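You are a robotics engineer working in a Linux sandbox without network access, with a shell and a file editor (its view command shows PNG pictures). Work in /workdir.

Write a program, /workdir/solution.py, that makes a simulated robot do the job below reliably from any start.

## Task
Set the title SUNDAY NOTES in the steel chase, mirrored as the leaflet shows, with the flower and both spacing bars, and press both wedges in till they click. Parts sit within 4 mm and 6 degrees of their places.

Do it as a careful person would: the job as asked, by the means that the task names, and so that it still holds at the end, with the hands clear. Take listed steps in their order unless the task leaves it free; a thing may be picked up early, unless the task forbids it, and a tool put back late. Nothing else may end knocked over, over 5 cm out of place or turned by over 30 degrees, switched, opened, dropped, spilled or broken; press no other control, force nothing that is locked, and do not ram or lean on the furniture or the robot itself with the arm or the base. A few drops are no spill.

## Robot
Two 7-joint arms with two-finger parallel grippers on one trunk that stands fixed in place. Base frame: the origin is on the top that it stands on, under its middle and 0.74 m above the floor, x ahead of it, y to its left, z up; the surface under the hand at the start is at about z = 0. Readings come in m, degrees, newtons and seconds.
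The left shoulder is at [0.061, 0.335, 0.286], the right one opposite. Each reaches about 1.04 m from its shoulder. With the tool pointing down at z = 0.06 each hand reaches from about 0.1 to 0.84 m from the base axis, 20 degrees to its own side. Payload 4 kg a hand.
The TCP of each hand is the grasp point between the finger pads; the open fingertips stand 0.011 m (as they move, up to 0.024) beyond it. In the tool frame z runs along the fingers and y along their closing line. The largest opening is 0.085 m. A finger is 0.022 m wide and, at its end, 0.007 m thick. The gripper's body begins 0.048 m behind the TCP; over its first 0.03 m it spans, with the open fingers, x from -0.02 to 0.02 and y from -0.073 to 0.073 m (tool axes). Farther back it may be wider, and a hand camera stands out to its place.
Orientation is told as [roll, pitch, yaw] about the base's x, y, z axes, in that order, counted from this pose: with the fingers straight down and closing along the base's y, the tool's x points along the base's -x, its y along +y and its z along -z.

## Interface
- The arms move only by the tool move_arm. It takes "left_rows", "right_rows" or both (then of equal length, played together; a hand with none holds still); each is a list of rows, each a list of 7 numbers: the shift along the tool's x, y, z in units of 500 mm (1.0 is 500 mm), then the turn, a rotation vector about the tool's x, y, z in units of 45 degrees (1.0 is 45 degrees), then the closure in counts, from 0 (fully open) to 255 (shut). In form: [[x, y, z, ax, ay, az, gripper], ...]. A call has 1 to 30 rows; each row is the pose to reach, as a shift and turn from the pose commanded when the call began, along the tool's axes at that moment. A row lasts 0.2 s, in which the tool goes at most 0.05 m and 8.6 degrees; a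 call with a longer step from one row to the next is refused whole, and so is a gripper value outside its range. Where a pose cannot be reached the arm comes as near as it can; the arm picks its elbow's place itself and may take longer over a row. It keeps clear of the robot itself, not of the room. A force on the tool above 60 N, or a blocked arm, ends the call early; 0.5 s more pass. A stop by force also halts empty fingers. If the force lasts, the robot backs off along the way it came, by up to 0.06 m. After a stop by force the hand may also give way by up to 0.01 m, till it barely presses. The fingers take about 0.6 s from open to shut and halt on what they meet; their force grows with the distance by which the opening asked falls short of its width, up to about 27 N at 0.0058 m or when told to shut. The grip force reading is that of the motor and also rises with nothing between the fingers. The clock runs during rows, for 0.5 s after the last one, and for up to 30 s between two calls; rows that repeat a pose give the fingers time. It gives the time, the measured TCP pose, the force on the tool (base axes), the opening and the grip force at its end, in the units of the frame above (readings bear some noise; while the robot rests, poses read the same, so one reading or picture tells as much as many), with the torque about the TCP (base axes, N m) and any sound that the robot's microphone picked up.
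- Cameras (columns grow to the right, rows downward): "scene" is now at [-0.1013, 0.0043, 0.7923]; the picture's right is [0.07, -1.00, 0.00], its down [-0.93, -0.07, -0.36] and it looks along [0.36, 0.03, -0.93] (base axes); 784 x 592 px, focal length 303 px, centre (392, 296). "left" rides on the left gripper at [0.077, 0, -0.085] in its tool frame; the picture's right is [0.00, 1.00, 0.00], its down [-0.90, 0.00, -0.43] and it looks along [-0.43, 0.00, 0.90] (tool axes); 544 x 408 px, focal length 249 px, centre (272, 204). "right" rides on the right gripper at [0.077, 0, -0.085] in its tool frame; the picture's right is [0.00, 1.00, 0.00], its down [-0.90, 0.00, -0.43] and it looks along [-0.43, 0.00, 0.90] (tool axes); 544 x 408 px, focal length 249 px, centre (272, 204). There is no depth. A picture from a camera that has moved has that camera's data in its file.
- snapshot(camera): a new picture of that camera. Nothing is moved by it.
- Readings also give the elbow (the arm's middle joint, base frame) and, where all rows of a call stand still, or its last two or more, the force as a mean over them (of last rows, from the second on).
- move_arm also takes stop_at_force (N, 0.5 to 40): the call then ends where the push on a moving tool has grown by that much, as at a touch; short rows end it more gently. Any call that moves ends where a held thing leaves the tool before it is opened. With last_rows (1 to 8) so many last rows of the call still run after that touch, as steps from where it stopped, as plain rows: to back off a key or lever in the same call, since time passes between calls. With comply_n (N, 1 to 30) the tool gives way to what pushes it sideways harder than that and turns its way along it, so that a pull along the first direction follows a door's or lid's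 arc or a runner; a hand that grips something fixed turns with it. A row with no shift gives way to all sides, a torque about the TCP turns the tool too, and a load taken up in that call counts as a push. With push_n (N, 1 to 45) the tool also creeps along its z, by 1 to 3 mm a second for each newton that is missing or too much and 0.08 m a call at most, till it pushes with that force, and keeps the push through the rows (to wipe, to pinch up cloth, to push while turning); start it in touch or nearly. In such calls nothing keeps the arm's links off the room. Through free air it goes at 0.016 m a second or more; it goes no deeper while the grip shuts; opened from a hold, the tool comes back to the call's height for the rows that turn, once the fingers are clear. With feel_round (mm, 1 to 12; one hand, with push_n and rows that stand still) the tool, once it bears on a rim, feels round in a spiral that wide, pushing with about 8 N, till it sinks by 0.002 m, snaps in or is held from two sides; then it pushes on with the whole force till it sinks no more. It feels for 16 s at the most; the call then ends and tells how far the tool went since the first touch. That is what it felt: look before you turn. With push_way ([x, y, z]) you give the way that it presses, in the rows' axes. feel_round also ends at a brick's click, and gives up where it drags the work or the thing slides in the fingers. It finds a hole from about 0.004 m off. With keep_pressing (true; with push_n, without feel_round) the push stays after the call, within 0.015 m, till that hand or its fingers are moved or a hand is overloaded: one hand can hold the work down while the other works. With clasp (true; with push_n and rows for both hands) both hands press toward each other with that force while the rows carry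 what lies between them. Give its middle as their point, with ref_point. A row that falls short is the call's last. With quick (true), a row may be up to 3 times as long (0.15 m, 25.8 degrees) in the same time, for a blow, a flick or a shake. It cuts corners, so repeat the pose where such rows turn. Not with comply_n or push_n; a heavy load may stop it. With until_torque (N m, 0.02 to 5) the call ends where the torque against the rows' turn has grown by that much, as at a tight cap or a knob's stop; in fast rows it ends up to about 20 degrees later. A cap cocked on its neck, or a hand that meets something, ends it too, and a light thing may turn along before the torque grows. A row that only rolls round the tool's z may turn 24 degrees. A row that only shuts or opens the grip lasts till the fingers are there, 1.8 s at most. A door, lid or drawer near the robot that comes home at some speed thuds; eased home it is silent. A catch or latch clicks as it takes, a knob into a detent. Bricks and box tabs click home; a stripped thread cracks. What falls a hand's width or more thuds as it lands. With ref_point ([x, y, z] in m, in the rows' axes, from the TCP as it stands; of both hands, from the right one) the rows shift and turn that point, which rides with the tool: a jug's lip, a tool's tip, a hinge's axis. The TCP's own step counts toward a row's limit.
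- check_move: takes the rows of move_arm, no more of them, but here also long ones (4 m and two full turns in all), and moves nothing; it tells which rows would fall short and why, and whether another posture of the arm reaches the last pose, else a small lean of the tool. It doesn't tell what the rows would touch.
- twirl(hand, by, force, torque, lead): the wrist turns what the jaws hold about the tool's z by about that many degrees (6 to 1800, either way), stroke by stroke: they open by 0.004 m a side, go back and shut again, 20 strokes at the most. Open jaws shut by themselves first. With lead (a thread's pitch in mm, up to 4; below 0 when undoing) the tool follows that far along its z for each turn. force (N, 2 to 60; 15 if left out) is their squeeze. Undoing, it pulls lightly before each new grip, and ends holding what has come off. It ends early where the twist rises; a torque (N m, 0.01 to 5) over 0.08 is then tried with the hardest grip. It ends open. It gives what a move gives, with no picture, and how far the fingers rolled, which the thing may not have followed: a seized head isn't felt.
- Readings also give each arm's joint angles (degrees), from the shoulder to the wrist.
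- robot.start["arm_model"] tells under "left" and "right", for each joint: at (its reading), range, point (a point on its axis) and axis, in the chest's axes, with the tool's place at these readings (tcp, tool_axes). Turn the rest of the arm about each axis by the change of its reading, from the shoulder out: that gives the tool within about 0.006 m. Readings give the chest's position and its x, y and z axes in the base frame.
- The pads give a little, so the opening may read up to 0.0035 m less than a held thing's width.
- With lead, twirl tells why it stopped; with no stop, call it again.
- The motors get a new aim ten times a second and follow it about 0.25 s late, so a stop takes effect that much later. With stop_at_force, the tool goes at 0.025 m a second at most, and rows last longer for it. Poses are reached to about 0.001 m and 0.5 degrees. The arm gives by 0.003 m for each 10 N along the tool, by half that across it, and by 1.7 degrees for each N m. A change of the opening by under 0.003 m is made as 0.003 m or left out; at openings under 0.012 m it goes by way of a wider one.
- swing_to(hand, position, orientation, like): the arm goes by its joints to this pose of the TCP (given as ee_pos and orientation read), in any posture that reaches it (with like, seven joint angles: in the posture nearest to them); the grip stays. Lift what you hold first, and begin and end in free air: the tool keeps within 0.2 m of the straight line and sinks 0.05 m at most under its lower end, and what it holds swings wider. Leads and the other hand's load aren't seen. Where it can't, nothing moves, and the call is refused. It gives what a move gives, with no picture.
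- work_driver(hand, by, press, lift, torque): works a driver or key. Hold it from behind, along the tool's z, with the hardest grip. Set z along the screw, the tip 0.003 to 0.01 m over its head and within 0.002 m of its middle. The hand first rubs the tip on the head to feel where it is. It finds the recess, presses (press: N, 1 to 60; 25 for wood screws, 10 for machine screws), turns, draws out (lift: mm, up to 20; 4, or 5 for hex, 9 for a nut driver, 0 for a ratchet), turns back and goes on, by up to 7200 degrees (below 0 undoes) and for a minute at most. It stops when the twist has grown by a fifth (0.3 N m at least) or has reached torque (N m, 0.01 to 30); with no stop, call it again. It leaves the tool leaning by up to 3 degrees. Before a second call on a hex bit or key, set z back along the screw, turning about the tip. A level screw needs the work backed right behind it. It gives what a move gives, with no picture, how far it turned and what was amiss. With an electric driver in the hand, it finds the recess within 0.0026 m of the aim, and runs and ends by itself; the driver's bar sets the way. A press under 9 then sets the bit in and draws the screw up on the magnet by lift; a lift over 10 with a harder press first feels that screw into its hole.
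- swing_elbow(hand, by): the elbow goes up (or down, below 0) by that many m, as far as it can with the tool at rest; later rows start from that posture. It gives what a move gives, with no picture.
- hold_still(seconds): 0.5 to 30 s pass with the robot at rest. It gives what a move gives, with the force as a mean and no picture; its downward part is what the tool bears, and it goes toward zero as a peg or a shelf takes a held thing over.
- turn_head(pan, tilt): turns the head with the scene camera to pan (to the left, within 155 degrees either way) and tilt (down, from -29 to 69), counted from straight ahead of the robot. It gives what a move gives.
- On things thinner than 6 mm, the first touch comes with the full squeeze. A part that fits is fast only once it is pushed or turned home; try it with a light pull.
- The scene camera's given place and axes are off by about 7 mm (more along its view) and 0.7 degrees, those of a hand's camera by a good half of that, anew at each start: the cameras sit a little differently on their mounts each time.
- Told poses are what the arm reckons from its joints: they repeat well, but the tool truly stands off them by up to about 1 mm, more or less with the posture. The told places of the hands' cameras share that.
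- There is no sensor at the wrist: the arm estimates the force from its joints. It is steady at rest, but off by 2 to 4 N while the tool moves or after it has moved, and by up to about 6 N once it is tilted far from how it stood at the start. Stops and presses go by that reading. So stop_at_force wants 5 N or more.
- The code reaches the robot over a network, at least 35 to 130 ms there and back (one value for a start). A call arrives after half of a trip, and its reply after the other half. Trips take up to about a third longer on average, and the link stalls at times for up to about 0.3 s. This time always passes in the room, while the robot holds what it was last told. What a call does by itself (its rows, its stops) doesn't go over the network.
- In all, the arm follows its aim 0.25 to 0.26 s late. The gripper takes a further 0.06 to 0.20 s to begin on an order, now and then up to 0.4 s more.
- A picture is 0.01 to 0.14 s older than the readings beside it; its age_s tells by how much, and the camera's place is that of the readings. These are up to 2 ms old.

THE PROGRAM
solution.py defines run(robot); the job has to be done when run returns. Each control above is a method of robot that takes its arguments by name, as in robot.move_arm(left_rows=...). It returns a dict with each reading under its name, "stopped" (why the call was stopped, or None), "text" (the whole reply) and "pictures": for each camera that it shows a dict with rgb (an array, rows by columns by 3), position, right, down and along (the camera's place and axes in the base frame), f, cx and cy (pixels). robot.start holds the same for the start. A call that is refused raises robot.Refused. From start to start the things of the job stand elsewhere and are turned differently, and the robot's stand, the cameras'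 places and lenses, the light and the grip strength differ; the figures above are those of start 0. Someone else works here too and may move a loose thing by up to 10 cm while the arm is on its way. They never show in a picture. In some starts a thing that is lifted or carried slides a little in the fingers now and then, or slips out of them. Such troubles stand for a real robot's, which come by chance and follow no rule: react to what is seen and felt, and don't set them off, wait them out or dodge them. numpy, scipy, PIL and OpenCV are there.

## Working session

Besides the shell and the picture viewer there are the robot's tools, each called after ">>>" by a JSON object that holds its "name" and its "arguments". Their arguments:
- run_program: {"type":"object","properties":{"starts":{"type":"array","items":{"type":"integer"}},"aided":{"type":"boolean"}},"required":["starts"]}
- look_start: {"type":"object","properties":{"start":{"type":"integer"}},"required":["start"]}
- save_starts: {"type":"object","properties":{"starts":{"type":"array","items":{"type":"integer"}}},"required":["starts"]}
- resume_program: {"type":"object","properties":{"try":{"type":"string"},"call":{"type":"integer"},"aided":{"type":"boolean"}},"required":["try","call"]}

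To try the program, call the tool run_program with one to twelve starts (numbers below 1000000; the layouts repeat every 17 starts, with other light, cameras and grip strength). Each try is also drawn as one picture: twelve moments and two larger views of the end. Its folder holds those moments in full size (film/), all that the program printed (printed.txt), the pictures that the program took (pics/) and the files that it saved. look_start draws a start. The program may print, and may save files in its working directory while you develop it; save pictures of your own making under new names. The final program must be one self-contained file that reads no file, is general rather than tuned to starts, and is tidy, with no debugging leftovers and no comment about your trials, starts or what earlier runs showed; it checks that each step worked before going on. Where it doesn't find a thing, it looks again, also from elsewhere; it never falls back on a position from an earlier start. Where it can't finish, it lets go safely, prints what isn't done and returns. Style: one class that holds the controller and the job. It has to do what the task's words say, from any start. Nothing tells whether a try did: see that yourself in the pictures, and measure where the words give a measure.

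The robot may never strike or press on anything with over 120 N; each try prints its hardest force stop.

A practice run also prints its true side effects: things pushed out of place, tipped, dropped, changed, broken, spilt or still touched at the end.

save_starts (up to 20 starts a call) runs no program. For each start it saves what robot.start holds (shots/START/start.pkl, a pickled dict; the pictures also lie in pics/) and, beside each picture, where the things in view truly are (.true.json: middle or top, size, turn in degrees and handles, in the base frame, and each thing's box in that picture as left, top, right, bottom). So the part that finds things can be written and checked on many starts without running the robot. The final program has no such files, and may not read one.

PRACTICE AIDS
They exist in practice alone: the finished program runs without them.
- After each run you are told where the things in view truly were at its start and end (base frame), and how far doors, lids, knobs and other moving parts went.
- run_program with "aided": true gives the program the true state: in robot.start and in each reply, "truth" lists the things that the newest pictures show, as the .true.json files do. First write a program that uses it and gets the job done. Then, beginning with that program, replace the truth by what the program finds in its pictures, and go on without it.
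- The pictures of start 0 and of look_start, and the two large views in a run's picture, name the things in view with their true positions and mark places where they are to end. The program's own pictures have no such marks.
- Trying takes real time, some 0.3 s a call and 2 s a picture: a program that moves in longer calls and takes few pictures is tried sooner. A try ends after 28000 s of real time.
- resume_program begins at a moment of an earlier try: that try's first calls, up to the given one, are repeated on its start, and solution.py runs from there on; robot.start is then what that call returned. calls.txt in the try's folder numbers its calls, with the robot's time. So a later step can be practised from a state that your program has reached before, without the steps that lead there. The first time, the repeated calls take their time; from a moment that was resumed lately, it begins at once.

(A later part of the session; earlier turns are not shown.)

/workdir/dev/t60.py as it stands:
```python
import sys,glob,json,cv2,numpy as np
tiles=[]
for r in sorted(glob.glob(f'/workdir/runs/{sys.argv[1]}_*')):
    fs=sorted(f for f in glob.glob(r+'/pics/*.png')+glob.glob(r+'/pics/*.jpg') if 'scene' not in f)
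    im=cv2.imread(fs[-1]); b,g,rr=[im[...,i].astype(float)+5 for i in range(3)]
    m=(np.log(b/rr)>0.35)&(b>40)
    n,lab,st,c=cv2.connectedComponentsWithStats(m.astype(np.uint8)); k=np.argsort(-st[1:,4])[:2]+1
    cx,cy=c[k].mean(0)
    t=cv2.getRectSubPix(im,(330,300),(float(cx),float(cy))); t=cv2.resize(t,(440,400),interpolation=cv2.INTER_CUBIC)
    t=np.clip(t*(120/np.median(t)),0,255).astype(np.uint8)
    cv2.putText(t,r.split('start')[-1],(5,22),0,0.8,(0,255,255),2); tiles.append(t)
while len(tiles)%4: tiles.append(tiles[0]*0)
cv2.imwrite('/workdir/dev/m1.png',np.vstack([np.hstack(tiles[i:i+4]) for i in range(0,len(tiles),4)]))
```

```bash
cd /workdir && cmp solution.py dev/final_candidate7.py && echo same && wc -l solution.py && python dev/t60.py 085 && ls -la dev/m1.png
```

```text
same
2154 solution.py
-rw-r--r-- 1 agent agent 3130069 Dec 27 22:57 dev/m1.png
```

View /workdir/dev/m1.png

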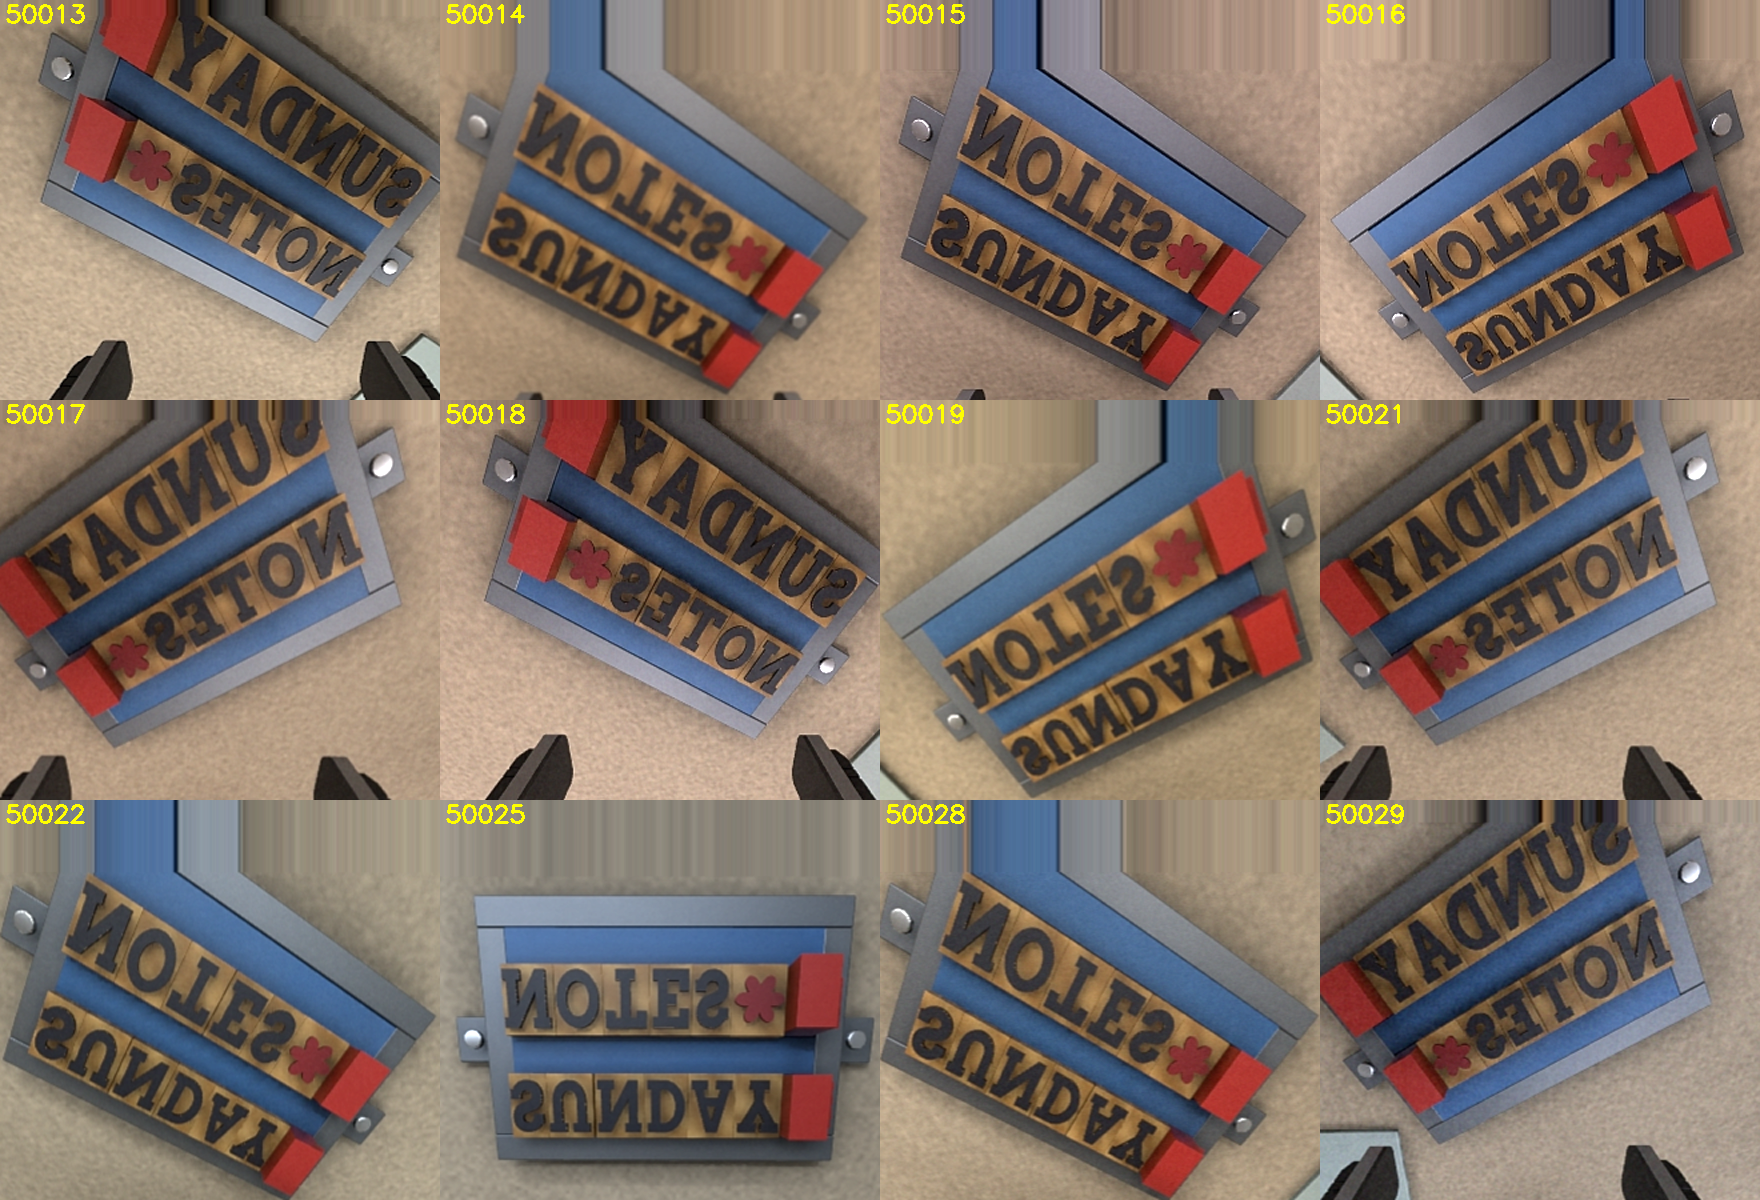

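>>> {"name": "run_program", "arguments": {"starts": [60001,60002,60003,60004,60005,60006,60016,60019,60020,60022,60023,60033], "aided": false}}

```text
start 60001: the program ran to its end; ended at 892 s after 569 calls; force stops 0; side effects: none; picture: runs/086_start60001/film.png
truly, at the start (base frame, m): letter s block middle [0.164, -0.047, 0.012], turned 82.0 degrees; letter u block middle [0.429, 0.102, 0.012], turned 83.0 degrees; letter n block middle [0.25, 0.004, 0.016], turned -22.0 degrees; letter d block middle [0.223, 0.487, 0.015], turned -78.0 degrees; letter a block middle [0.325, 0.176, 0.012], turned -96.0 degrees; letter y block middle [0.464, -0.068, 0.012], turned -25.0 degrees; spacing bar middle [0.526, 0.368, 0.007], turned 125.0 degrees; letter n block middle [0.313, 0.278, 0.015], turned -136.0 degrees; letter o block middle [0.403, -0.106, 0.012], turned 42.0 degrees; letter t block middle [0.387, -0.049, 0.012], turned -28.0 degrees; letter e block middle [0.423, 0.173, 0.012], turned -133.0 degrees; letter s block middle [0.161, 0.325, 0.015], turned 168.0 degrees; flower block middle [0.101, -0.115, 0.012], turned -137.0 degrees; spacing bar middle [0.449, -0.256, 0.007], turned 114.0 degrees; locking wedge middle [0.371, 0.038, 0.009], turned 18.0 degrees; locking wedge middle [0.104, 0.065, 0.009], turned 41.0 degrees
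truly, at the end (base frame, m): letter s block middle [0.29, -0.017, 0.016], turned -90.0 degrees; letter u block middle [0.29, 0.004, 0.016], turned -90.0 degrees; letter n block middle [0.29, 0.028, 0.016], turned -90.0 degrees; letter d block middle [0.29, 0.051, 0.016], turned -90.0 degrees; letter a block middle [0.29, 0.073, 0.016], turned -90.0 degrees; letter y block middle [0.29, 0.097, 0.016], turned -90.0 degrees; spacing bar middle [0.214, 0.05, 0.011], turned 90.0 degrees; letter n block middle [0.239, -0.015, 0.016], turned -90.0 degrees; letter o block middle [0.239, 0.009, 0.016], turned 90.0 degrees; letter t block middle [0.239, 0.032, 0.016], turned -90.0 degrees; letter e block middle [0.239, 0.053, 0.016], turned -90.0 degrees; letter s block middle [0.239, 0.073, 0.016], turned -90.0 degrees; flower block middle [0.24, 0.095, 0.016], turned -90.0 degrees; spacing bar middle [0.264, 0.05, 0.011], turned 90.0 degrees; locking wedge middle [0.289, 0.118, 0.021], turned 90.0 degrees; locking wedge middle [0.239, 0.118, 0.021], turned 90.0 degrees
Trouble: the arm fell short
Trouble: the arm fell short
Trouble: the arm fell short
The title is set, and both wedges have clicked.

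start 60002: the program ran to its end; ended at 819 s after 552 calls; force stops 0; side effects: none; picture: runs/086_start60002/film.png
truly, at the start (base frame, m): letter s block middle [0.237, -0.361, 0.017], turned 5.0 degrees; letter u block middle [0.305, -0.041, 0.016], turned 49.0 degrees; letter n block middle [0.229, -0.189, 0.012], turned -111.0 degrees; letter d block middle [0.196, 0.051, 0.012], turned -126.0 degrees; letter a block middle [0.297, 0.156, 0.017], turned 99.0 degrees; letter y block middle [0.445, -0.191, 0.012], turned 90.0 degrees; spacing bar middle [0.239, 0.366, 0.007], turned -167.0 degrees; letter n block middle [0.476, 0.257, 0.012], turned -86.0 degrees; letter o block middle [0.496, -0.052, 0.012], turned 13.0 degrees; letter t block middle [0.408, -0.09, 0.012], turned -4.0 degrees; letter e block middle [0.44, -0.031, 0.012], turned -126.0 degrees; letter s block middle [0.176, -0.106, 0.012], turned -13.0 degrees; flower block middle [0.497, -0.232, 0.012], turned -59.0 degrees; spacing bar middle [0.538, -0.33, 0.007], turned 134.0 degrees; locking wedge middle [0.114, 0.0, 0.009], turned 26.0 degrees; locking wedge middle [0.452, 0.078, 0.009], turned 178.0 degrees
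truly, at the end (base frame, m): letter s block middle [0.29, -0.028, 0.016], turned -90.0 degrees; letter u block middle [0.34, -0.097, 0.016], turned -90.0 degrees; letter n block middle [0.34, -0.073, 0.016], turned -90.0 degrees; letter d block middle [0.34, -0.05, 0.016], turned -90.0 degrees; letter a block middle [0.34, -0.027, 0.016], turned -90.0 degrees; letter y block middle [0.34, -0.004, 0.016], turned -90.0 degrees; spacing bar middle [0.314, -0.05, 0.011], turned 90.0 degrees; letter n block middle [0.289, -0.114, 0.016], turned -90.0 degrees; letter o block middle [0.289, -0.091, 0.016], turned 90.0 degrees; letter t block middle [0.289, -0.068, 0.016], turned -90.0 degrees; letter e block middle [0.289, -0.047, 0.016], turned -90.0 degrees; letter s block middle [0.34, -0.118, 0.016], turned -90.0 degrees; flower block middle [0.29, -0.005, 0.016], turned -90.0 degrees; spacing bar middle [0.264, -0.05, 0.011], turned -90.0 degrees; locking wedge middle [0.289, 0.018, 0.021], turned -90.0 degrees; locking wedge middle [0.339, 0.018, 0.021], turned 90.0 degrees
Trouble: the S is not in the left hand
The title is set, and both wedges have clicked.

start 60003: the program ran to its end; ended at 762 s after 518 calls; force stops 0; side effects: none; picture: runs/086_start60003/film.png
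truly, at the start (base frame, m): letter s block middle [0.149, -0.142, 0.012], turned -26.0 degrees; letter u block middle [0.118, 0.257, 0.012], turned 32.0 degrees; letter n block middle [0.174, 0.077, 0.012], turned -8.0 degrees; letter d block middle [0.476, 0.138, 0.012], turned 57.0 degrees; letter a block middle [0.39, 0.379, 0.016], turned 138.0 degrees; letter y block middle [0.432, -0.136, 0.012], turned -82.0 degrees; spacing bar middle [0.416, 0.245, 0.007], turned -87.0 degrees; letter n block middle [0.423, 0.102, 0.012], turned 173.0 degrees; letter o block middle [0.293, -0.335, 0.017], turned -89.0 degrees; letter t block middle [0.5, -0.138, 0.012], turned -66.0 degrees; letter e block middle [0.32, 0.357, 0.017], turned 127.0 degrees; letter s block middle [0.354, -0.118, 0.012], turned 36.0 degrees; flower block middle [0.173, -0.015, 0.012], turned 84.0 degrees; spacing bar middle [0.521, -0.267, 0.007], turned 140.0 degrees; locking wedge middle [0.519, 0.277, 0.009], turned -144.0 degrees; locking wedge middle [0.444, 0.019, 0.009], turned -18.0 degrees
truly, at the end (base frame, m): letter s block middle [0.29, 0.022, 0.016], turned -90.0 degrees; letter u block middle [0.34, -0.047, 0.016], turned -90.0 degrees; letter n block middle [0.34, -0.023, 0.016], turned -90.0 degrees; letter d block middle [0.34, 0.001, 0.016], turned -90.0 degrees; letter a block middle [0.34, 0.024, 0.016], turned -90.0 degrees; letter y block middle [0.34, 0.047, 0.016], turned -90.0 degrees; spacing bar middle [0.315, 0.0, 0.011], turned 90.0 degrees; letter n block middle [0.289, -0.065, 0.016], turned -90.0 degrees; letter o block middle [0.289, -0.041, 0.016], turned 90.0 degrees; letter t block middle [0.29, -0.018, 0.016], turned -90.0 degrees; letter e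 block middle [0.29, 0.003, 0.016], turned -90.0 degrees; letter s block middle [0.34, -0.068, 0.016], turned -90.0 degrees; flower block middle [0.29, 0.044, 0.016], turned 90.0 degrees; spacing bar middle [0.264, 0.0, 0.011], turned 90.0 degrees; locking wedge middle [0.289, 0.068, 0.021], turned -91.0 degrees; locking wedge middle [0.339, 0.068, 0.021], turned -90.0 degrees
Trouble: the S is not in the right hand
Trouble: stopped in row 8 (right hand): the held thing left the tool; the commanded pose is now the measured one
The title is set, and both wedges have clicked.

start 60004: the program ran to its end; ended at 905 s after 608 calls; force stops 0; side effects: none; picture: runs/086_start60004/film.png
truly, at the start (base frame, m): letter s block middle [0.479, -0.058, 0.012], turned 136.0 degrees; letter u block middle [0.083, 0.205, 0.012], turned -23.0 degrees; letter n block middle [0.026, -0.162, 0.012], turned -42.0 degrees; letter d block middle [0.306, 0.424, 0.017], turned 113.0 degrees; letter a block middle [0.213, 0.38, 0.017], turned 5.0 degrees; letter y block middle [0.189, -0.034, 0.017], turned 87.0 degrees; spacing bar middle [0.26, 0.291, 0.007], turned 178.0 degrees; letter n block middle [0.403, 0.503, 0.012], turned -47.0 degrees; letter o block middle [0.139, 0.025, 0.012], turned 28.0 degrees; letter t block middle [0.24, 0.11, 0.016], turned 167.0 degrees; letter s block middle [0.119, 0.141, 0.012], turned 104.0 degrees; flower block middle [0.403, -0.026, 0.012], turned 2.0 degrees; spacing bar middle [0.33, -0.304, 0.007], turned -9.0 degrees; locking wedge middle [0.385, -0.166, 0.009], turned 31.0 degrees; locking wedge middle [0.076, 0.089, 0.009], turned 9.0 degrees; type board middle [0.255, -0.125, 0.003], turned -90.0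 degrees
truly, at the end (base frame, m): letter s block middle [0.29, 0.082, 0.016], turned -90.0 degrees; letter u block middle [0.29, 0.103, 0.016], turned -90.0 degrees; letter n block middle [0.239, 0.085, 0.016], turned -90.0 degrees; letter d block middle [0.29, 0.15, 0.016], turned -90.0 degrees; letter a block middle [0.29, 0.172, 0.016], turned -90.0 degrees; letter y block middle [0.29, 0.196, 0.016], turned -90.0 degrees; spacing bar middle [0.265, 0.15, 0.011], turned -90.0 degrees; letter n block middle [0.29, 0.127, 0.016], turned -90.0 degrees; letter o block middle [0.239, 0.109, 0.016], turned 90.0 degrees; letter t block middle [0.239, 0.132, 0.016], turned -90.0 degrees; letter e block middle [0.24, 0.153, 0.016], turned -90.0 degrees; letter s block middle [0.24, 0.172, 0.016], turned -90.0 degrees; flower block middle [0.239, 0.196, 0.016], turned -90.0 degrees; spacing bar middle [0.214, 0.15, 0.011], turned 90.0 degrees; locking wedge middle [0.239, 0.218, 0.021], turned 90.0 degrees; locking wedge middle [0.289, 0.218, 0.021], turned 90.0 degrees
Trouble: stopped in row 4 (right hand): the held thing left the tool; the commanded pose is now the measured one
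Trouble: stopped in row 1 (right hand): the held thing left the tool; the commanded pose is now the measured one
The title is set, and both wedges have clicked.

start 60005: the program ran to its end; ended at 826 s after 552 calls; force stops 0; side effects: none; picture: runs/086_start60005/film.png
truly, at the start (base frame, m): letter s block middle [0.582, -0.215, 0.012], turned 176.0 degrees; letter u block middle [0.405, 0.13, 0.012], turned 110.0 degrees; letter n block middle [0.182, -0.341, 0.012], turned -177.0 degrees; letter d block middle [0.188, 0.056, 0.012], turned 139.0 degrees; letter a block middle [0.453, 0.297, 0.012], turned 167.0 degrees; letter y block middle [0.133, -0.221, 0.012], turned 165.0 degrees; spacing bar middle [0.317, 0.495, 0.007], turned -59.0 degrees; letter n block middle [0.273, 0.254, 0.017], turned 66.0 degrees; letter o block middle [0.302, -0.403, 0.012], turned -174.0 degrees; letter t block middle [0.194, -0.039, 0.012], turned -37.0 degrees; letter e block middle [0.316, 0.105, 0.016], turned 131.0 degrees; letter s block middle [0.46, 0.196, 0.012], turned -153.0 degrees; flower block middle [0.381, -0.178, 0.017], turned 136.0 degrees; spacing bar middle [0.423, -0.024, 0.007], turned 123.0 degrees; locking wedge middle [0.485, 0.086, 0.009], turned -171.0 degrees; locking wedge middle [0.349, 0.195, 0.009], turned -176.0 degrees
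truly, at the end (base frame, m): letter s block middle [0.29, 0.074, 0.016], turned -90.0 degrees; letter u block middle [0.34, 0.003, 0.016], turned -90.0 degrees; letter n block middle [0.34, 0.028, 0.016], turned -90.0 degrees; letter d block middle [0.34, 0.051, 0.016], turned -90.0 degrees; letter a block middle [0.34, 0.074, 0.016], turned -90.0 degrees; letter y block middle [0.34, 0.097, 0.016], turned -90.0 degrees; spacing bar middle [0.264, 0.05, 0.011], turned -90.0 degrees; letter n block middle [0.289, -0.014, 0.016], turned -90.0 degrees; letter o block middle [0.289, 0.01, 0.016], turned -90.0 degrees; letter t block middle [0.29, 0.033, 0.016], turned -90.0 degrees; letter e block middle [0.29, 0.054, 0.016], turned -90.0 degrees; letter s block middle [0.34, -0.018, 0.016], turned -90.0 degrees; flower block middle [0.29, 0.096, 0.016], turned -90.0 degrees; spacing bar middle [0.315, 0.05, 0.011], turned 90.0 degrees; locking wedge middle [0.289, 0.118, 0.021], turned -90.0 degrees; locking wedge middle [0.339, 0.118, 0.021], turned -90.0 degrees
The title is set, and both wedges have clicked.

start 60006: the program ran to its end; ended at 824 s after 546 calls; force stops 0; side effects: none; picture: runs/086_start60006/film.png
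truly, at the start (base frame, m): letter s block middle [0.497, 0.116, 0.012], turned 99.0 degrees; letter u block middle [0.136, 0.181, 0.012], turned 37.0 degrees; letter n block middle [0.198, 0.178, 0.012], turned 81.0 degrees; letter d block middle [0.454, 0.279, 0.012], turned -62.0 degrees; letter a block middle [0.408, 0.21, 0.012], turned 75.0 degrees; letter y block middle [0.11, 0.04, 0.012], turned -57.0 degrees; spacing bar middle [0.434, 0.414, 0.007], turned -95.0 degrees; letter n block middle [0.226, 0.52, 0.017], turned -110.0 degrees; letter o block middle [0.166, 0.098, 0.012], turned 46.0 degrees; letter t block middle [0.527, -0.125, 0.012], turned -139.0 degrees; letter s block middle [0.512, 0.416, 0.012], turned 120.0 degrees; flower block middle [0.399, -0.296, 0.012], turned -107.0 degrees; spacing bar middle [0.437, -0.115, 0.007], turned -90.0 degrees; locking wedge middle [0.485, 0.193, 0.009], turned -62.0 degrees; locking wedge middle [0.481, 0.0, 0.009], turned -84.0 degrees; type board middle [0.305, -0.125, 0.003], turned -90.0 degrees
truly, at the end (base frame, m): letter s block middle [0.34, 0.082, 0.016], turned -90.0 degrees; letter u block middle [0.34, 0.103, 0.016], turned -90.0 degrees; letter n block middle [0.34, 0.127, 0.016], turned -90.0 degrees; letter d block middle [0.34, 0.15, 0.016], turned -90.0 degrees; letter a block middle [0.34, 0.174, 0.016], turned -90.0 degrees; letter y block middle [0.34, 0.197, 0.016], turned -90.0 degrees; spacing bar middle [0.264, 0.15, 0.011], turned 90.0 degrees; letter n block middle [0.29, 0.085, 0.016], turned -90.0 degrees; letter o block middle [0.29, 0.11, 0.016], turned 90.0 degrees; letter t block middle [0.29, 0.133, 0.016], turned -90.0 degrees; letter e block middle [0.29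, 0.154, 0.016], turned -90.0 degrees; letter s block middle [0.29, 0.173, 0.016], turned -90.0 degrees; flower block middle [0.29, 0.196, 0.016], turned 90.0 degrees; spacing bar middle [0.315, 0.15, 0.011], turned -90.0 degrees; locking wedge middle [0.339, 0.218, 0.021], turned -90.0 degrees; locking wedge middle [0.289, 0.218, 0.021], turned -90.0 degrees
Trouble: stopped in row 6 (left hand): the held thing left the tool; the commanded pose is now the measured one
Trouble: stopped in row 2 (left hand): the held thing left the tool; the commanded pose is now the measured one
The title is set, and both wedges have clicked.

start 60016: the program ran to its end; ended at 1010 s after 680 calls; force stops 0; side effects: none; picture: runs/086_start60016/film.png
truly, at the start (base frame, m): letter s block middle [0.137, 0.055, 0.012], turned -140.0 degrees; letter u block middle [0.194, 0.253, 0.012], turned 152.0 degrees; letter n block middle [0.169, -0.21, 0.012], turned -96.0 degrees; letter y block middle [0.58, -0.149, 0.012], turned 9.0 degrees; spacing bar middle [0.52, 0.448, 0.007], turned -129.0 degrees; letter n block middle [0.262, 0.358, 0.017], turned 108.0 degrees; letter o block middle [0.318, -0.135, 0.017], turned -45.0 degrees; letter t block middle [0.136, 0.123, 0.012], turned 155.0 degrees; letter e block middle [0.299, 0.159, 0.016], turned 113.0 degrees; letter s block middle [0.186, 0.317, 0.012], turned 63.0 degrees; flower block middle [0.152, -0.125, 0.012], turned -64.0 degrees; spacing bar middle [0.433, -0.254, 0.007], turned -114.0 degrees; locking wedge middle [0.429, 0.101, 0.009], turned -176.0 degrees; locking wedge middle [0.405, 0.212, 0.009], turned 96.0 degrees; leaflet middle [0.609, 0.116, 0.133], turned -103.0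 degrees; type board middle [0.305, -0.125, 0.003], turned -90.0 degrees
truly, at the end (base frame, m): letter s block middle [0.289, 0.173, 0.016], turned -90.0 degrees; letter u block middle [0.34, 0.104, 0.016], turned -90.0 degrees; letter n block middle [0.29, 0.085, 0.016], turned -90.0 degrees; letter d block middle [0.34, 0.151, 0.016], turned -90.0 degrees; letter a block middle [0.339, 0.173, 0.016], turned -90.0 degrees; letter y block middle [0.339, 0.196, 0.016], turned -90.0 degrees; spacing bar middle [0.314, 0.15, 0.011], turned -90.0 degrees; letter n block middle [0.34, 0.128, 0.016], turned -90.0 degrees; letter o block middle [0.29, 0.109, 0.016], turned -90.0 degrees; letter t block middle [0.29, 0.132, 0.016], turned -90.0 degrees; letter e block middle [0.289, 0.153, 0.016], turned -90.0 degrees; letter s block middle [0.34, 0.082, 0.016], turned -90.0 degrees; flower block middle [0.289, 0.196, 0.016], turned -90.0 degrees; spacing bar middle [0.264, 0.15, 0.011], turned 90.0 degrees; locking wedge middle [0.289, 0.218, 0.021], turned 90.0 degrees; locking wedge middle [0.339, 0.218, 0.021], turned 90.0 degrees
Trouble: stopped in row 8 (right hand): the held thing left the tool; the commanded pose is now the measured one
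Trouble: stopped in row 4 (left hand): the held thing left the tool; the commanded pose is now the measured one
The title is set, and both wedges have clicked.

start 60019: the program ran to its end; ended at 814 s after 556 calls; force stops 0; side effects: none; picture: runs/086_start60019/film.png
truly, at the start (base frame, m): letter s block middle [0.238, -0.361, 0.017], turned 5.0 degrees; letter u block middle [0.305, -0.041, 0.016], turned 49.0 degrees; letter n block middle [0.229, -0.189, 0.012], turned -111.0 degrees; letter d block middle [0.196, 0.051, 0.012], turned -126.0 degrees; letter a block middle [0.297, 0.156, 0.017], turned 99.0 degrees; letter y block middle [0.445, -0.19, 0.012], turned 90.0 degrees; spacing bar middle [0.239, 0.366, 0.007], turned -167.0 degrees; letter n block middle [0.476, 0.257, 0.012], turned -86.0 degrees; letter o block middle [0.496, -0.052, 0.012], turned 13.0 degrees; letter t block middle [0.408, -0.09, 0.012], turned -4.0 degrees; letter e block middle [0.44, -0.031, 0.012], turned -126.0 degrees; letter s block middle [0.176, -0.106, 0.012], turned -13.0 degrees; flower block middle [0.497, -0.231, 0.012], turned -59.0 degrees; spacing bar middle [0.539, -0.33, 0.007], turned 135.0 degrees; locking wedge middle [0.114, 0.0, 0.009], turned 26.0 degrees; locking wedge middle [0.452, 0.078, 0.009], turned 179.0 degrees
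truly, at the end (base frame, m): letter s block middle [0.29, -0.027, 0.016], turned -90.0 degrees; letter u block middle [0.34, -0.097, 0.016], turned -90.0 degrees; letter n block middle [0.34, -0.073, 0.016], turned -90.0 degrees; letter d block middle [0.34, -0.05, 0.016], turned -90.0 degrees; letter a block middle [0.34, -0.026, 0.016], turned -90.0 degrees; letter y block middle [0.34, -0.003, 0.016], turned -90.0 degrees; spacing bar middle [0.315, -0.05, 0.011], turned 90.0 degrees; letter n block middle [0.289, -0.115, 0.016], turned -90.0 degrees; letter o block middle [0.289, -0.091, 0.016], turned 90.0 degrees; letter t block middle [0.29, -0.068, 0.016], turned -90.0 degrees; letter e block middle [0.29, -0.047, 0.016], turned -90.0 degrees; letter s block middle [0.34, -0.118, 0.016], turned -90.0 degrees; flower block middle [0.29, -0.004, 0.016], turned 90.0 degrees; spacing bar middle [0.264, -0.05, 0.011], turned 90.0 degrees; locking wedge middle [0.289, 0.018, 0.021], turned -90.0 degrees; locking wedge middle [0.339, 0.018, 0.021], turned 90.0 degrees
Trouble: the arm fell short
Trouble: stopped in row 4 (right hand): the held thing left the tool; the commanded pose is now the measured one
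The title is set, and both wedges have clicked.

start 60020: the program ran to its end; ended at 716 s after 494 calls; force stops 0; side effects: none; picture: runs/086_start60020/film.png
truly, at the start (base frame, m): letter s block middle [0.149, -0.142, 0.012], turned -26.0 degrees; letter u block middle [0.118, 0.257, 0.012], turned 32.0 degrees; letter n block middle [0.174, 0.077, 0.012], turned -8.0 degrees; letter d block middle [0.476, 0.138, 0.012], turned 57.0 degrees; letter a block middle [0.39, 0.379, 0.016], turned 138.0 degrees; letter y block middle [0.432, -0.136, 0.012], turned -82.0 degrees; spacing bar middle [0.416, 0.245, 0.007], turned -87.0 degrees; letter n block middle [0.423, 0.102, 0.012], turned 173.0 degrees; letter o block middle [0.293, -0.335, 0.017], turned -89.0 degrees; letter t block middle [0.5, -0.138, 0.012], turned -66.0 degrees; letter e block middle [0.32, 0.357, 0.017], turned 127.0 degrees; letter s block middle [0.354, -0.118, 0.012], turned 36.0 degrees; flower block middle [0.173, -0.015, 0.012], turned 84.0 degrees; spacing bar middle [0.521, -0.267, 0.007], turned 140.0 degrees; locking wedge middle [0.519, 0.277, 0.009], turned -144.0 degrees; locking wedge middle [0.444, 0.019, 0.009], turned -18.0 degrees
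truly, at the end (base frame, m): letter s block middle [0.29, 0.022, 0.016], turned -90.0 degrees; letter u block middle [0.34, -0.047, 0.016], turned -90.0 degrees; letter n block middle [0.34, -0.023, 0.016], turned -90.0 degrees; letter d block middle [0.34, 0.0, 0.016], turned -90.0 degrees; letter a block middle [0.34, 0.023, 0.016], turned -90.0 degrees; letter y block middle [0.34, 0.046, 0.016], turned -90.0 degrees; spacing bar middle [0.315, 0.0, 0.011], turned 90.0 degrees; letter n block middle [0.29, -0.065, 0.016], turned -90.0 degrees; letter o block middle [0.29, -0.041, 0.016], turned 90.0 degrees; letter t block middle [0.29, -0.018, 0.016], turned -90.0 degrees; letter e block middle [0.29, 0.003, 0.016], turned -90.0 degrees; letter s block middle [0.34, -0.068, 0.016], turned -90.0 degrees; flower block middle [0.29, 0.044, 0.016], turned 90.0 degrees; spacing bar middle [0.264, 0.0, 0.011], turned 90.0 degrees; locking wedge middle [0.289, 0.068, 0.021], turned 89.0 degrees; locking wedge middle [0.339, 0.068, 0.021], turned -90.0 degrees
The title is set, and both wedges have clicked.

start 60022: the program ran to its end; ended at 790 s after 543 calls; force stops 0; side effects: none; picture: runs/086_start60022/film.png
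truly, at the start (base frame, m): letter s block middle [0.582, -0.215, 0.012], turned 176.0 degrees; letter u block middle [0.405, 0.13, 0.012], turned 110.0 degrees; letter n block middle [0.182, -0.341, 0.012], turned -177.0 degrees; letter d block middle [0.188, 0.056, 0.012], turned 139.0 degrees; letter a block middle [0.453, 0.297, 0.012], turned 167.0 degrees; letter y block middle [0.133, -0.221, 0.012], turned 165.0 degrees; spacing bar middle [0.317, 0.495, 0.007], turned -59.0 degrees; letter n block middle [0.273, 0.254, 0.017], turned 66.0 degrees; letter o block middle [0.302, -0.403, 0.012], turned -174.0 degrees; letter t block middle [0.194, -0.039, 0.012], turned -37.0 degrees; letter e block middle [0.316, 0.105, 0.016], turned 131.0 degrees; letter s block middle [0.46, 0.196, 0.012], turned -153.0 degrees; flower block middle [0.381, -0.178, 0.017], turned 136.0 degrees; spacing bar middle [0.423, -0.024, 0.007], turned 123.0 degrees; locking wedge middle [0.485, 0.086, 0.009], turned -171.0 degrees; locking wedge middle [0.349, 0.195, 0.009], turned -176.0 degrees
truly, at the end (base frame, m): letter s block middle [0.289, 0.073, 0.016], turned -90.0 degrees; letter u block middle [0.34, 0.003, 0.016], turned -90.0 degrees; letter n block middle [0.289, -0.014, 0.016], turned -90.0 degrees; letter d block middle [0.34, 0.05, 0.016], turned -90.0 degrees; letter a block middle [0.34, 0.073, 0.016], turned -90.0 degrees; letter y block middle [0.34, 0.096, 0.016], turned -90.0 degrees; spacing bar middle [0.264, 0.05, 0.011], turned -90.0 degrees; letter n block middle [0.34, 0.027, 0.016], turned -90.0 degrees; letter o block middle [0.289, 0.009, 0.016], turned -90.0 degrees; letter t block middle [0.289, 0.032, 0.016], turned -90.0 degrees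; letter e block middle [0.289, 0.053, 0.016], turned -90.0 degrees; letter s block middle [0.34, -0.018, 0.016], turned -90.0 degrees; flower block middle [0.289, 0.095, 0.016], turned -90.0 degrees; spacing bar middle [0.315, 0.05, 0.011], turned 90.0 degrees; locking wedge middle [0.289, 0.118, 0.021], turned -90.0 degrees; locking wedge middle [0.339, 0.118, 0.021], turned -90.0 degrees
The title is set, and both wedges have clicked.

start 60023: the program ran to its end; ended at 747 s after 499 calls; force stops 0; side effects: none; picture: runs/086_start60023/film.png
truly, at the start (base frame, m): letter s block middle [0.497, 0.116, 0.012], turned 99.0 degrees; letter u block middle [0.136, 0.181, 0.012], turned 37.0 degrees; letter n block middle [0.198, 0.178, 0.012], turned 81.0 degrees; letter d block middle [0.454, 0.279, 0.012], turned -62.0 degrees; letter a block middle [0.408, 0.21, 0.012], turned 75.0 degrees; letter y block middle [0.11, 0.04, 0.012], turned -57.0 degrees; spacing bar middle [0.434, 0.414, 0.007], turned -95.0 degrees; letter n block middle [0.226, 0.52, 0.017], turned -110.0 degrees; letter o block middle [0.166, 0.098, 0.012], turned 46.0 degrees; letter t block middle [0.527, -0.125, 0.012], turned -139.0 degrees; letter s block middle [0.512, 0.416, 0.012], turned 120.0 degrees; flower block middle [0.399, -0.296, 0.012], turned -107.0 degrees; spacing bar middle [0.437, -0.115, 0.007], turned -90.0 degrees; locking wedge middle [0.485, 0.193, 0.009], turned -62.0 degrees; locking wedge middle [0.481, 0.0, 0.009], turned -84.0 degrees; type board middle [0.305, -0.125, 0.003], turned -90.0 degrees
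truly, at the end (base frame, m): letter s block middle [0.34, 0.083, 0.016], turned -90.0 degrees; letter u block middle [0.34, 0.104, 0.016], turned -90.0 degrees; letter n block middle [0.34, 0.128, 0.016], turned -90.0 degrees; letter d block middle [0.34, 0.151, 0.016], turned -90.0 degrees; letter a block middle [0.34, 0.173, 0.016], turned -90.0 degrees; letter y block middle [0.34, 0.196, 0.016], turned -90.0 degrees; spacing bar middle [0.264, 0.15, 0.011], turned -90.0 degrees; letter n block middle [0.29, 0.085, 0.016], turned -90.0 degrees; letter o block middle [0.29, 0.109, 0.016], turned 90.0 degrees; letter t block middle [0.29, 0.132, 0.016], turned -90.0 degrees; letter e block middle [0.289, 0.153, 0.016], turned -90.0 degrees; letter s block middle [0.289, 0.173, 0.016], turned -90.0 degrees; flower block middle [0.289, 0.195, 0.016], turned 90.0 degrees; spacing bar middle [0.315, 0.15, 0.011], turned -90.0 degrees; locking wedge middle [0.339, 0.218, 0.021], turned -90.0 degrees; locking wedge middle [0.289, 0.218, 0.021], turned -90.0 degrees
The title is set, and both wedges have clicked.

start 60033: the program ran to its end; ended at 1010 s after 658 calls; force stops 0; side effects: none; picture: runs/086_start60033/film.png
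truly, at the start (base frame, m): letter s block middle [0.137, 0.055, 0.012], turned -140.0 degrees; letter u block middle [0.194, 0.253, 0.012], turned 152.0 degrees; letter n block middle [0.169, -0.21, 0.012], turned -96.0 degrees; letter d block middle [0.2, 0.484, 0.011], turned 177.0 degrees; letter y block middle [0.579, -0.15, 0.012], turned 9.0 degrees; spacing bar middle [0.521, 0.447, 0.007], turned -129.0 degrees; letter n block middle [0.262, 0.358, 0.017], turned 108.0 degrees; letter o block middle [0.318, -0.135, 0.017], turned -45.0 degrees; letter t block middle [0.136, 0.123, 0.012], turned 155.0 degrees; letter e block middle [0.299, 0.159, 0.016], turned 113.0 degrees; letter s block middle [0.186, 0.317, 0.012], turned 63.0 degrees; flower block middle [0.152, -0.125, 0.012], turned -64.0 degrees; spacing bar middle [0.433, -0.255, 0.007], turned -114.0 degrees; locking wedge middle [0.429, 0.101, 0.009], turned -176.0 degrees; locking wedge middle [0.405, 0.212, 0.009], turned 96.0 degrees; leaflet middle [0.609, 0.115, 0.133], turned -103.0 degrees
truly, at the end (base frame, m): letter s block middle [0.29, 0.172, 0.016], turned -90.0 degrees; letter u block middle [0.34, 0.103, 0.016], turned -90.0 degrees; letter n block middle [0.289, 0.085, 0.016], turned -90.0 degrees; letter d block middle [0.34, 0.151, 0.016], turned -90.0 degrees; letter a block middle [0.34, 0.173, 0.016], turned -90.0 degrees; letter y block middle [0.34, 0.197, 0.016], turned -90.0 degrees; spacing bar middle [0.315, 0.15, 0.011], turned -90.0 degrees; letter n block middle [0.34, 0.128, 0.016], turned -90.0 degrees; letter o block middle [0.289, 0.109, 0.016], turned -90.0 degrees; letter t block middle [0.29, 0.132, 0.016], turned -90.0 degrees; letter e block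 middle [0.29, 0.153, 0.016], turned -90.0 degrees; letter s block middle [0.34, 0.082, 0.016], turned -90.0 degrees; flower block middle [0.29, 0.195, 0.016], turned -90.0 degrees; spacing bar middle [0.264, 0.15, 0.011], turned -90.0 degrees; locking wedge middle [0.289, 0.218, 0.021], turned 90.0 degrees; locking wedge middle [0.339, 0.218, 0.021], turned 90.0 degrees
Trouble: stopped in row 9 (right hand): the held thing left the tool; the commanded pose is now the measured one
The title is set, and both wedges have clicked.
```

```bash
cd /workdir && python dev/t60.py 086 && for d in runs/086_start*; do echo "$d: $(grep -c 'Trouble' $d/printed.txt) troubles; clicks: $(grep -ci click $d/calls.txt 2>/dev/null)"; done; cmp solution.py dev/final_candidate7.py && echo same
```

```text
runs/086_start60001: 3 troubles; clicks: 0
runs/086_start60002: 1 troubles; clicks: 0
runs/086_start60003: 2 troubles; clicks: 0
runs/086_start60004: 2 troubles; clicks: 0
runs/086_start60005: 0 troubles; clicks: 0
runs/086_start60006: 2 troubles; clicks: 0
runs/086_start60016: 2 troubles; clicks: 0
runs/086_start60019: 2 troubles; clicks: 0
runs/086_start60020: 0 troubles; clicks: 0
runs/086_start60022: 0 troubles; clicks: 0
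runs/086_start60023: 0 troubles; clicks: 0
runs/086_start60033: 1 troubles; clicks: 0
same
```

View /workdir/dev/m1.png

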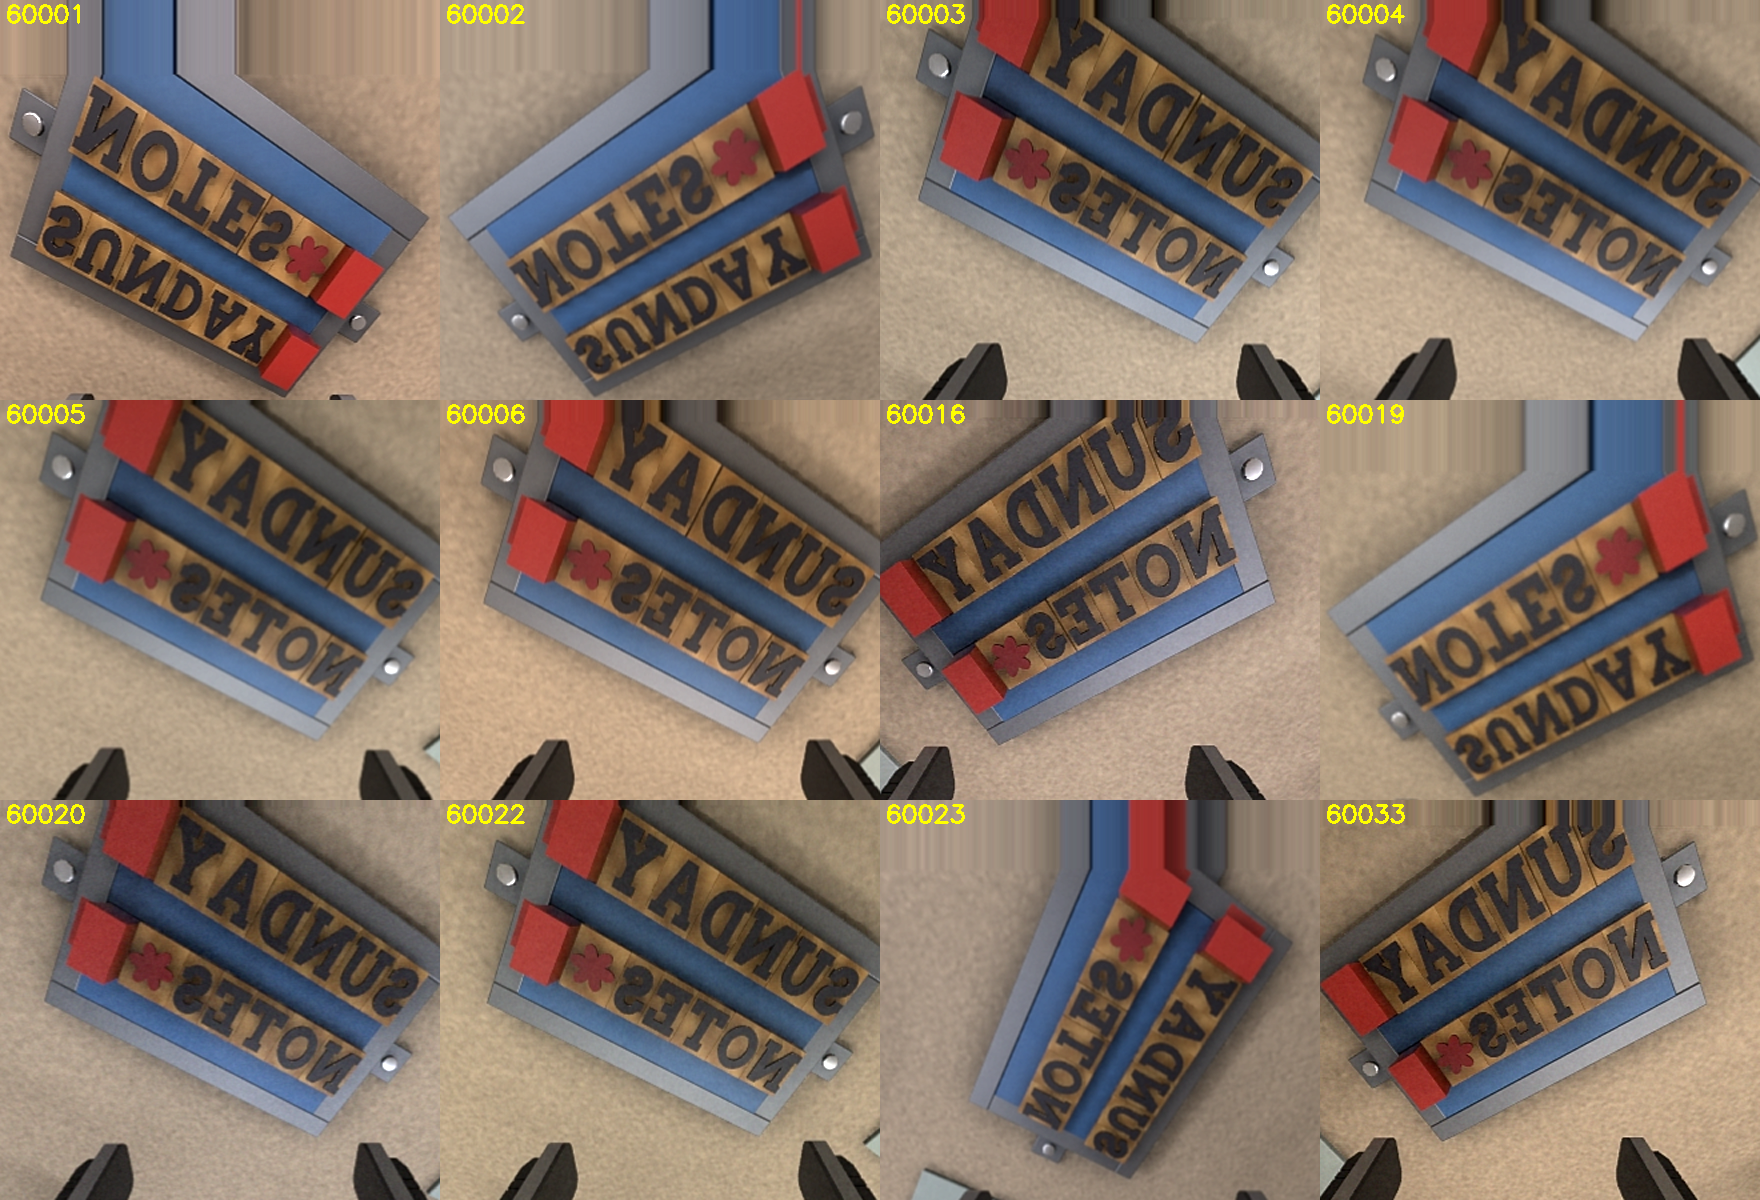

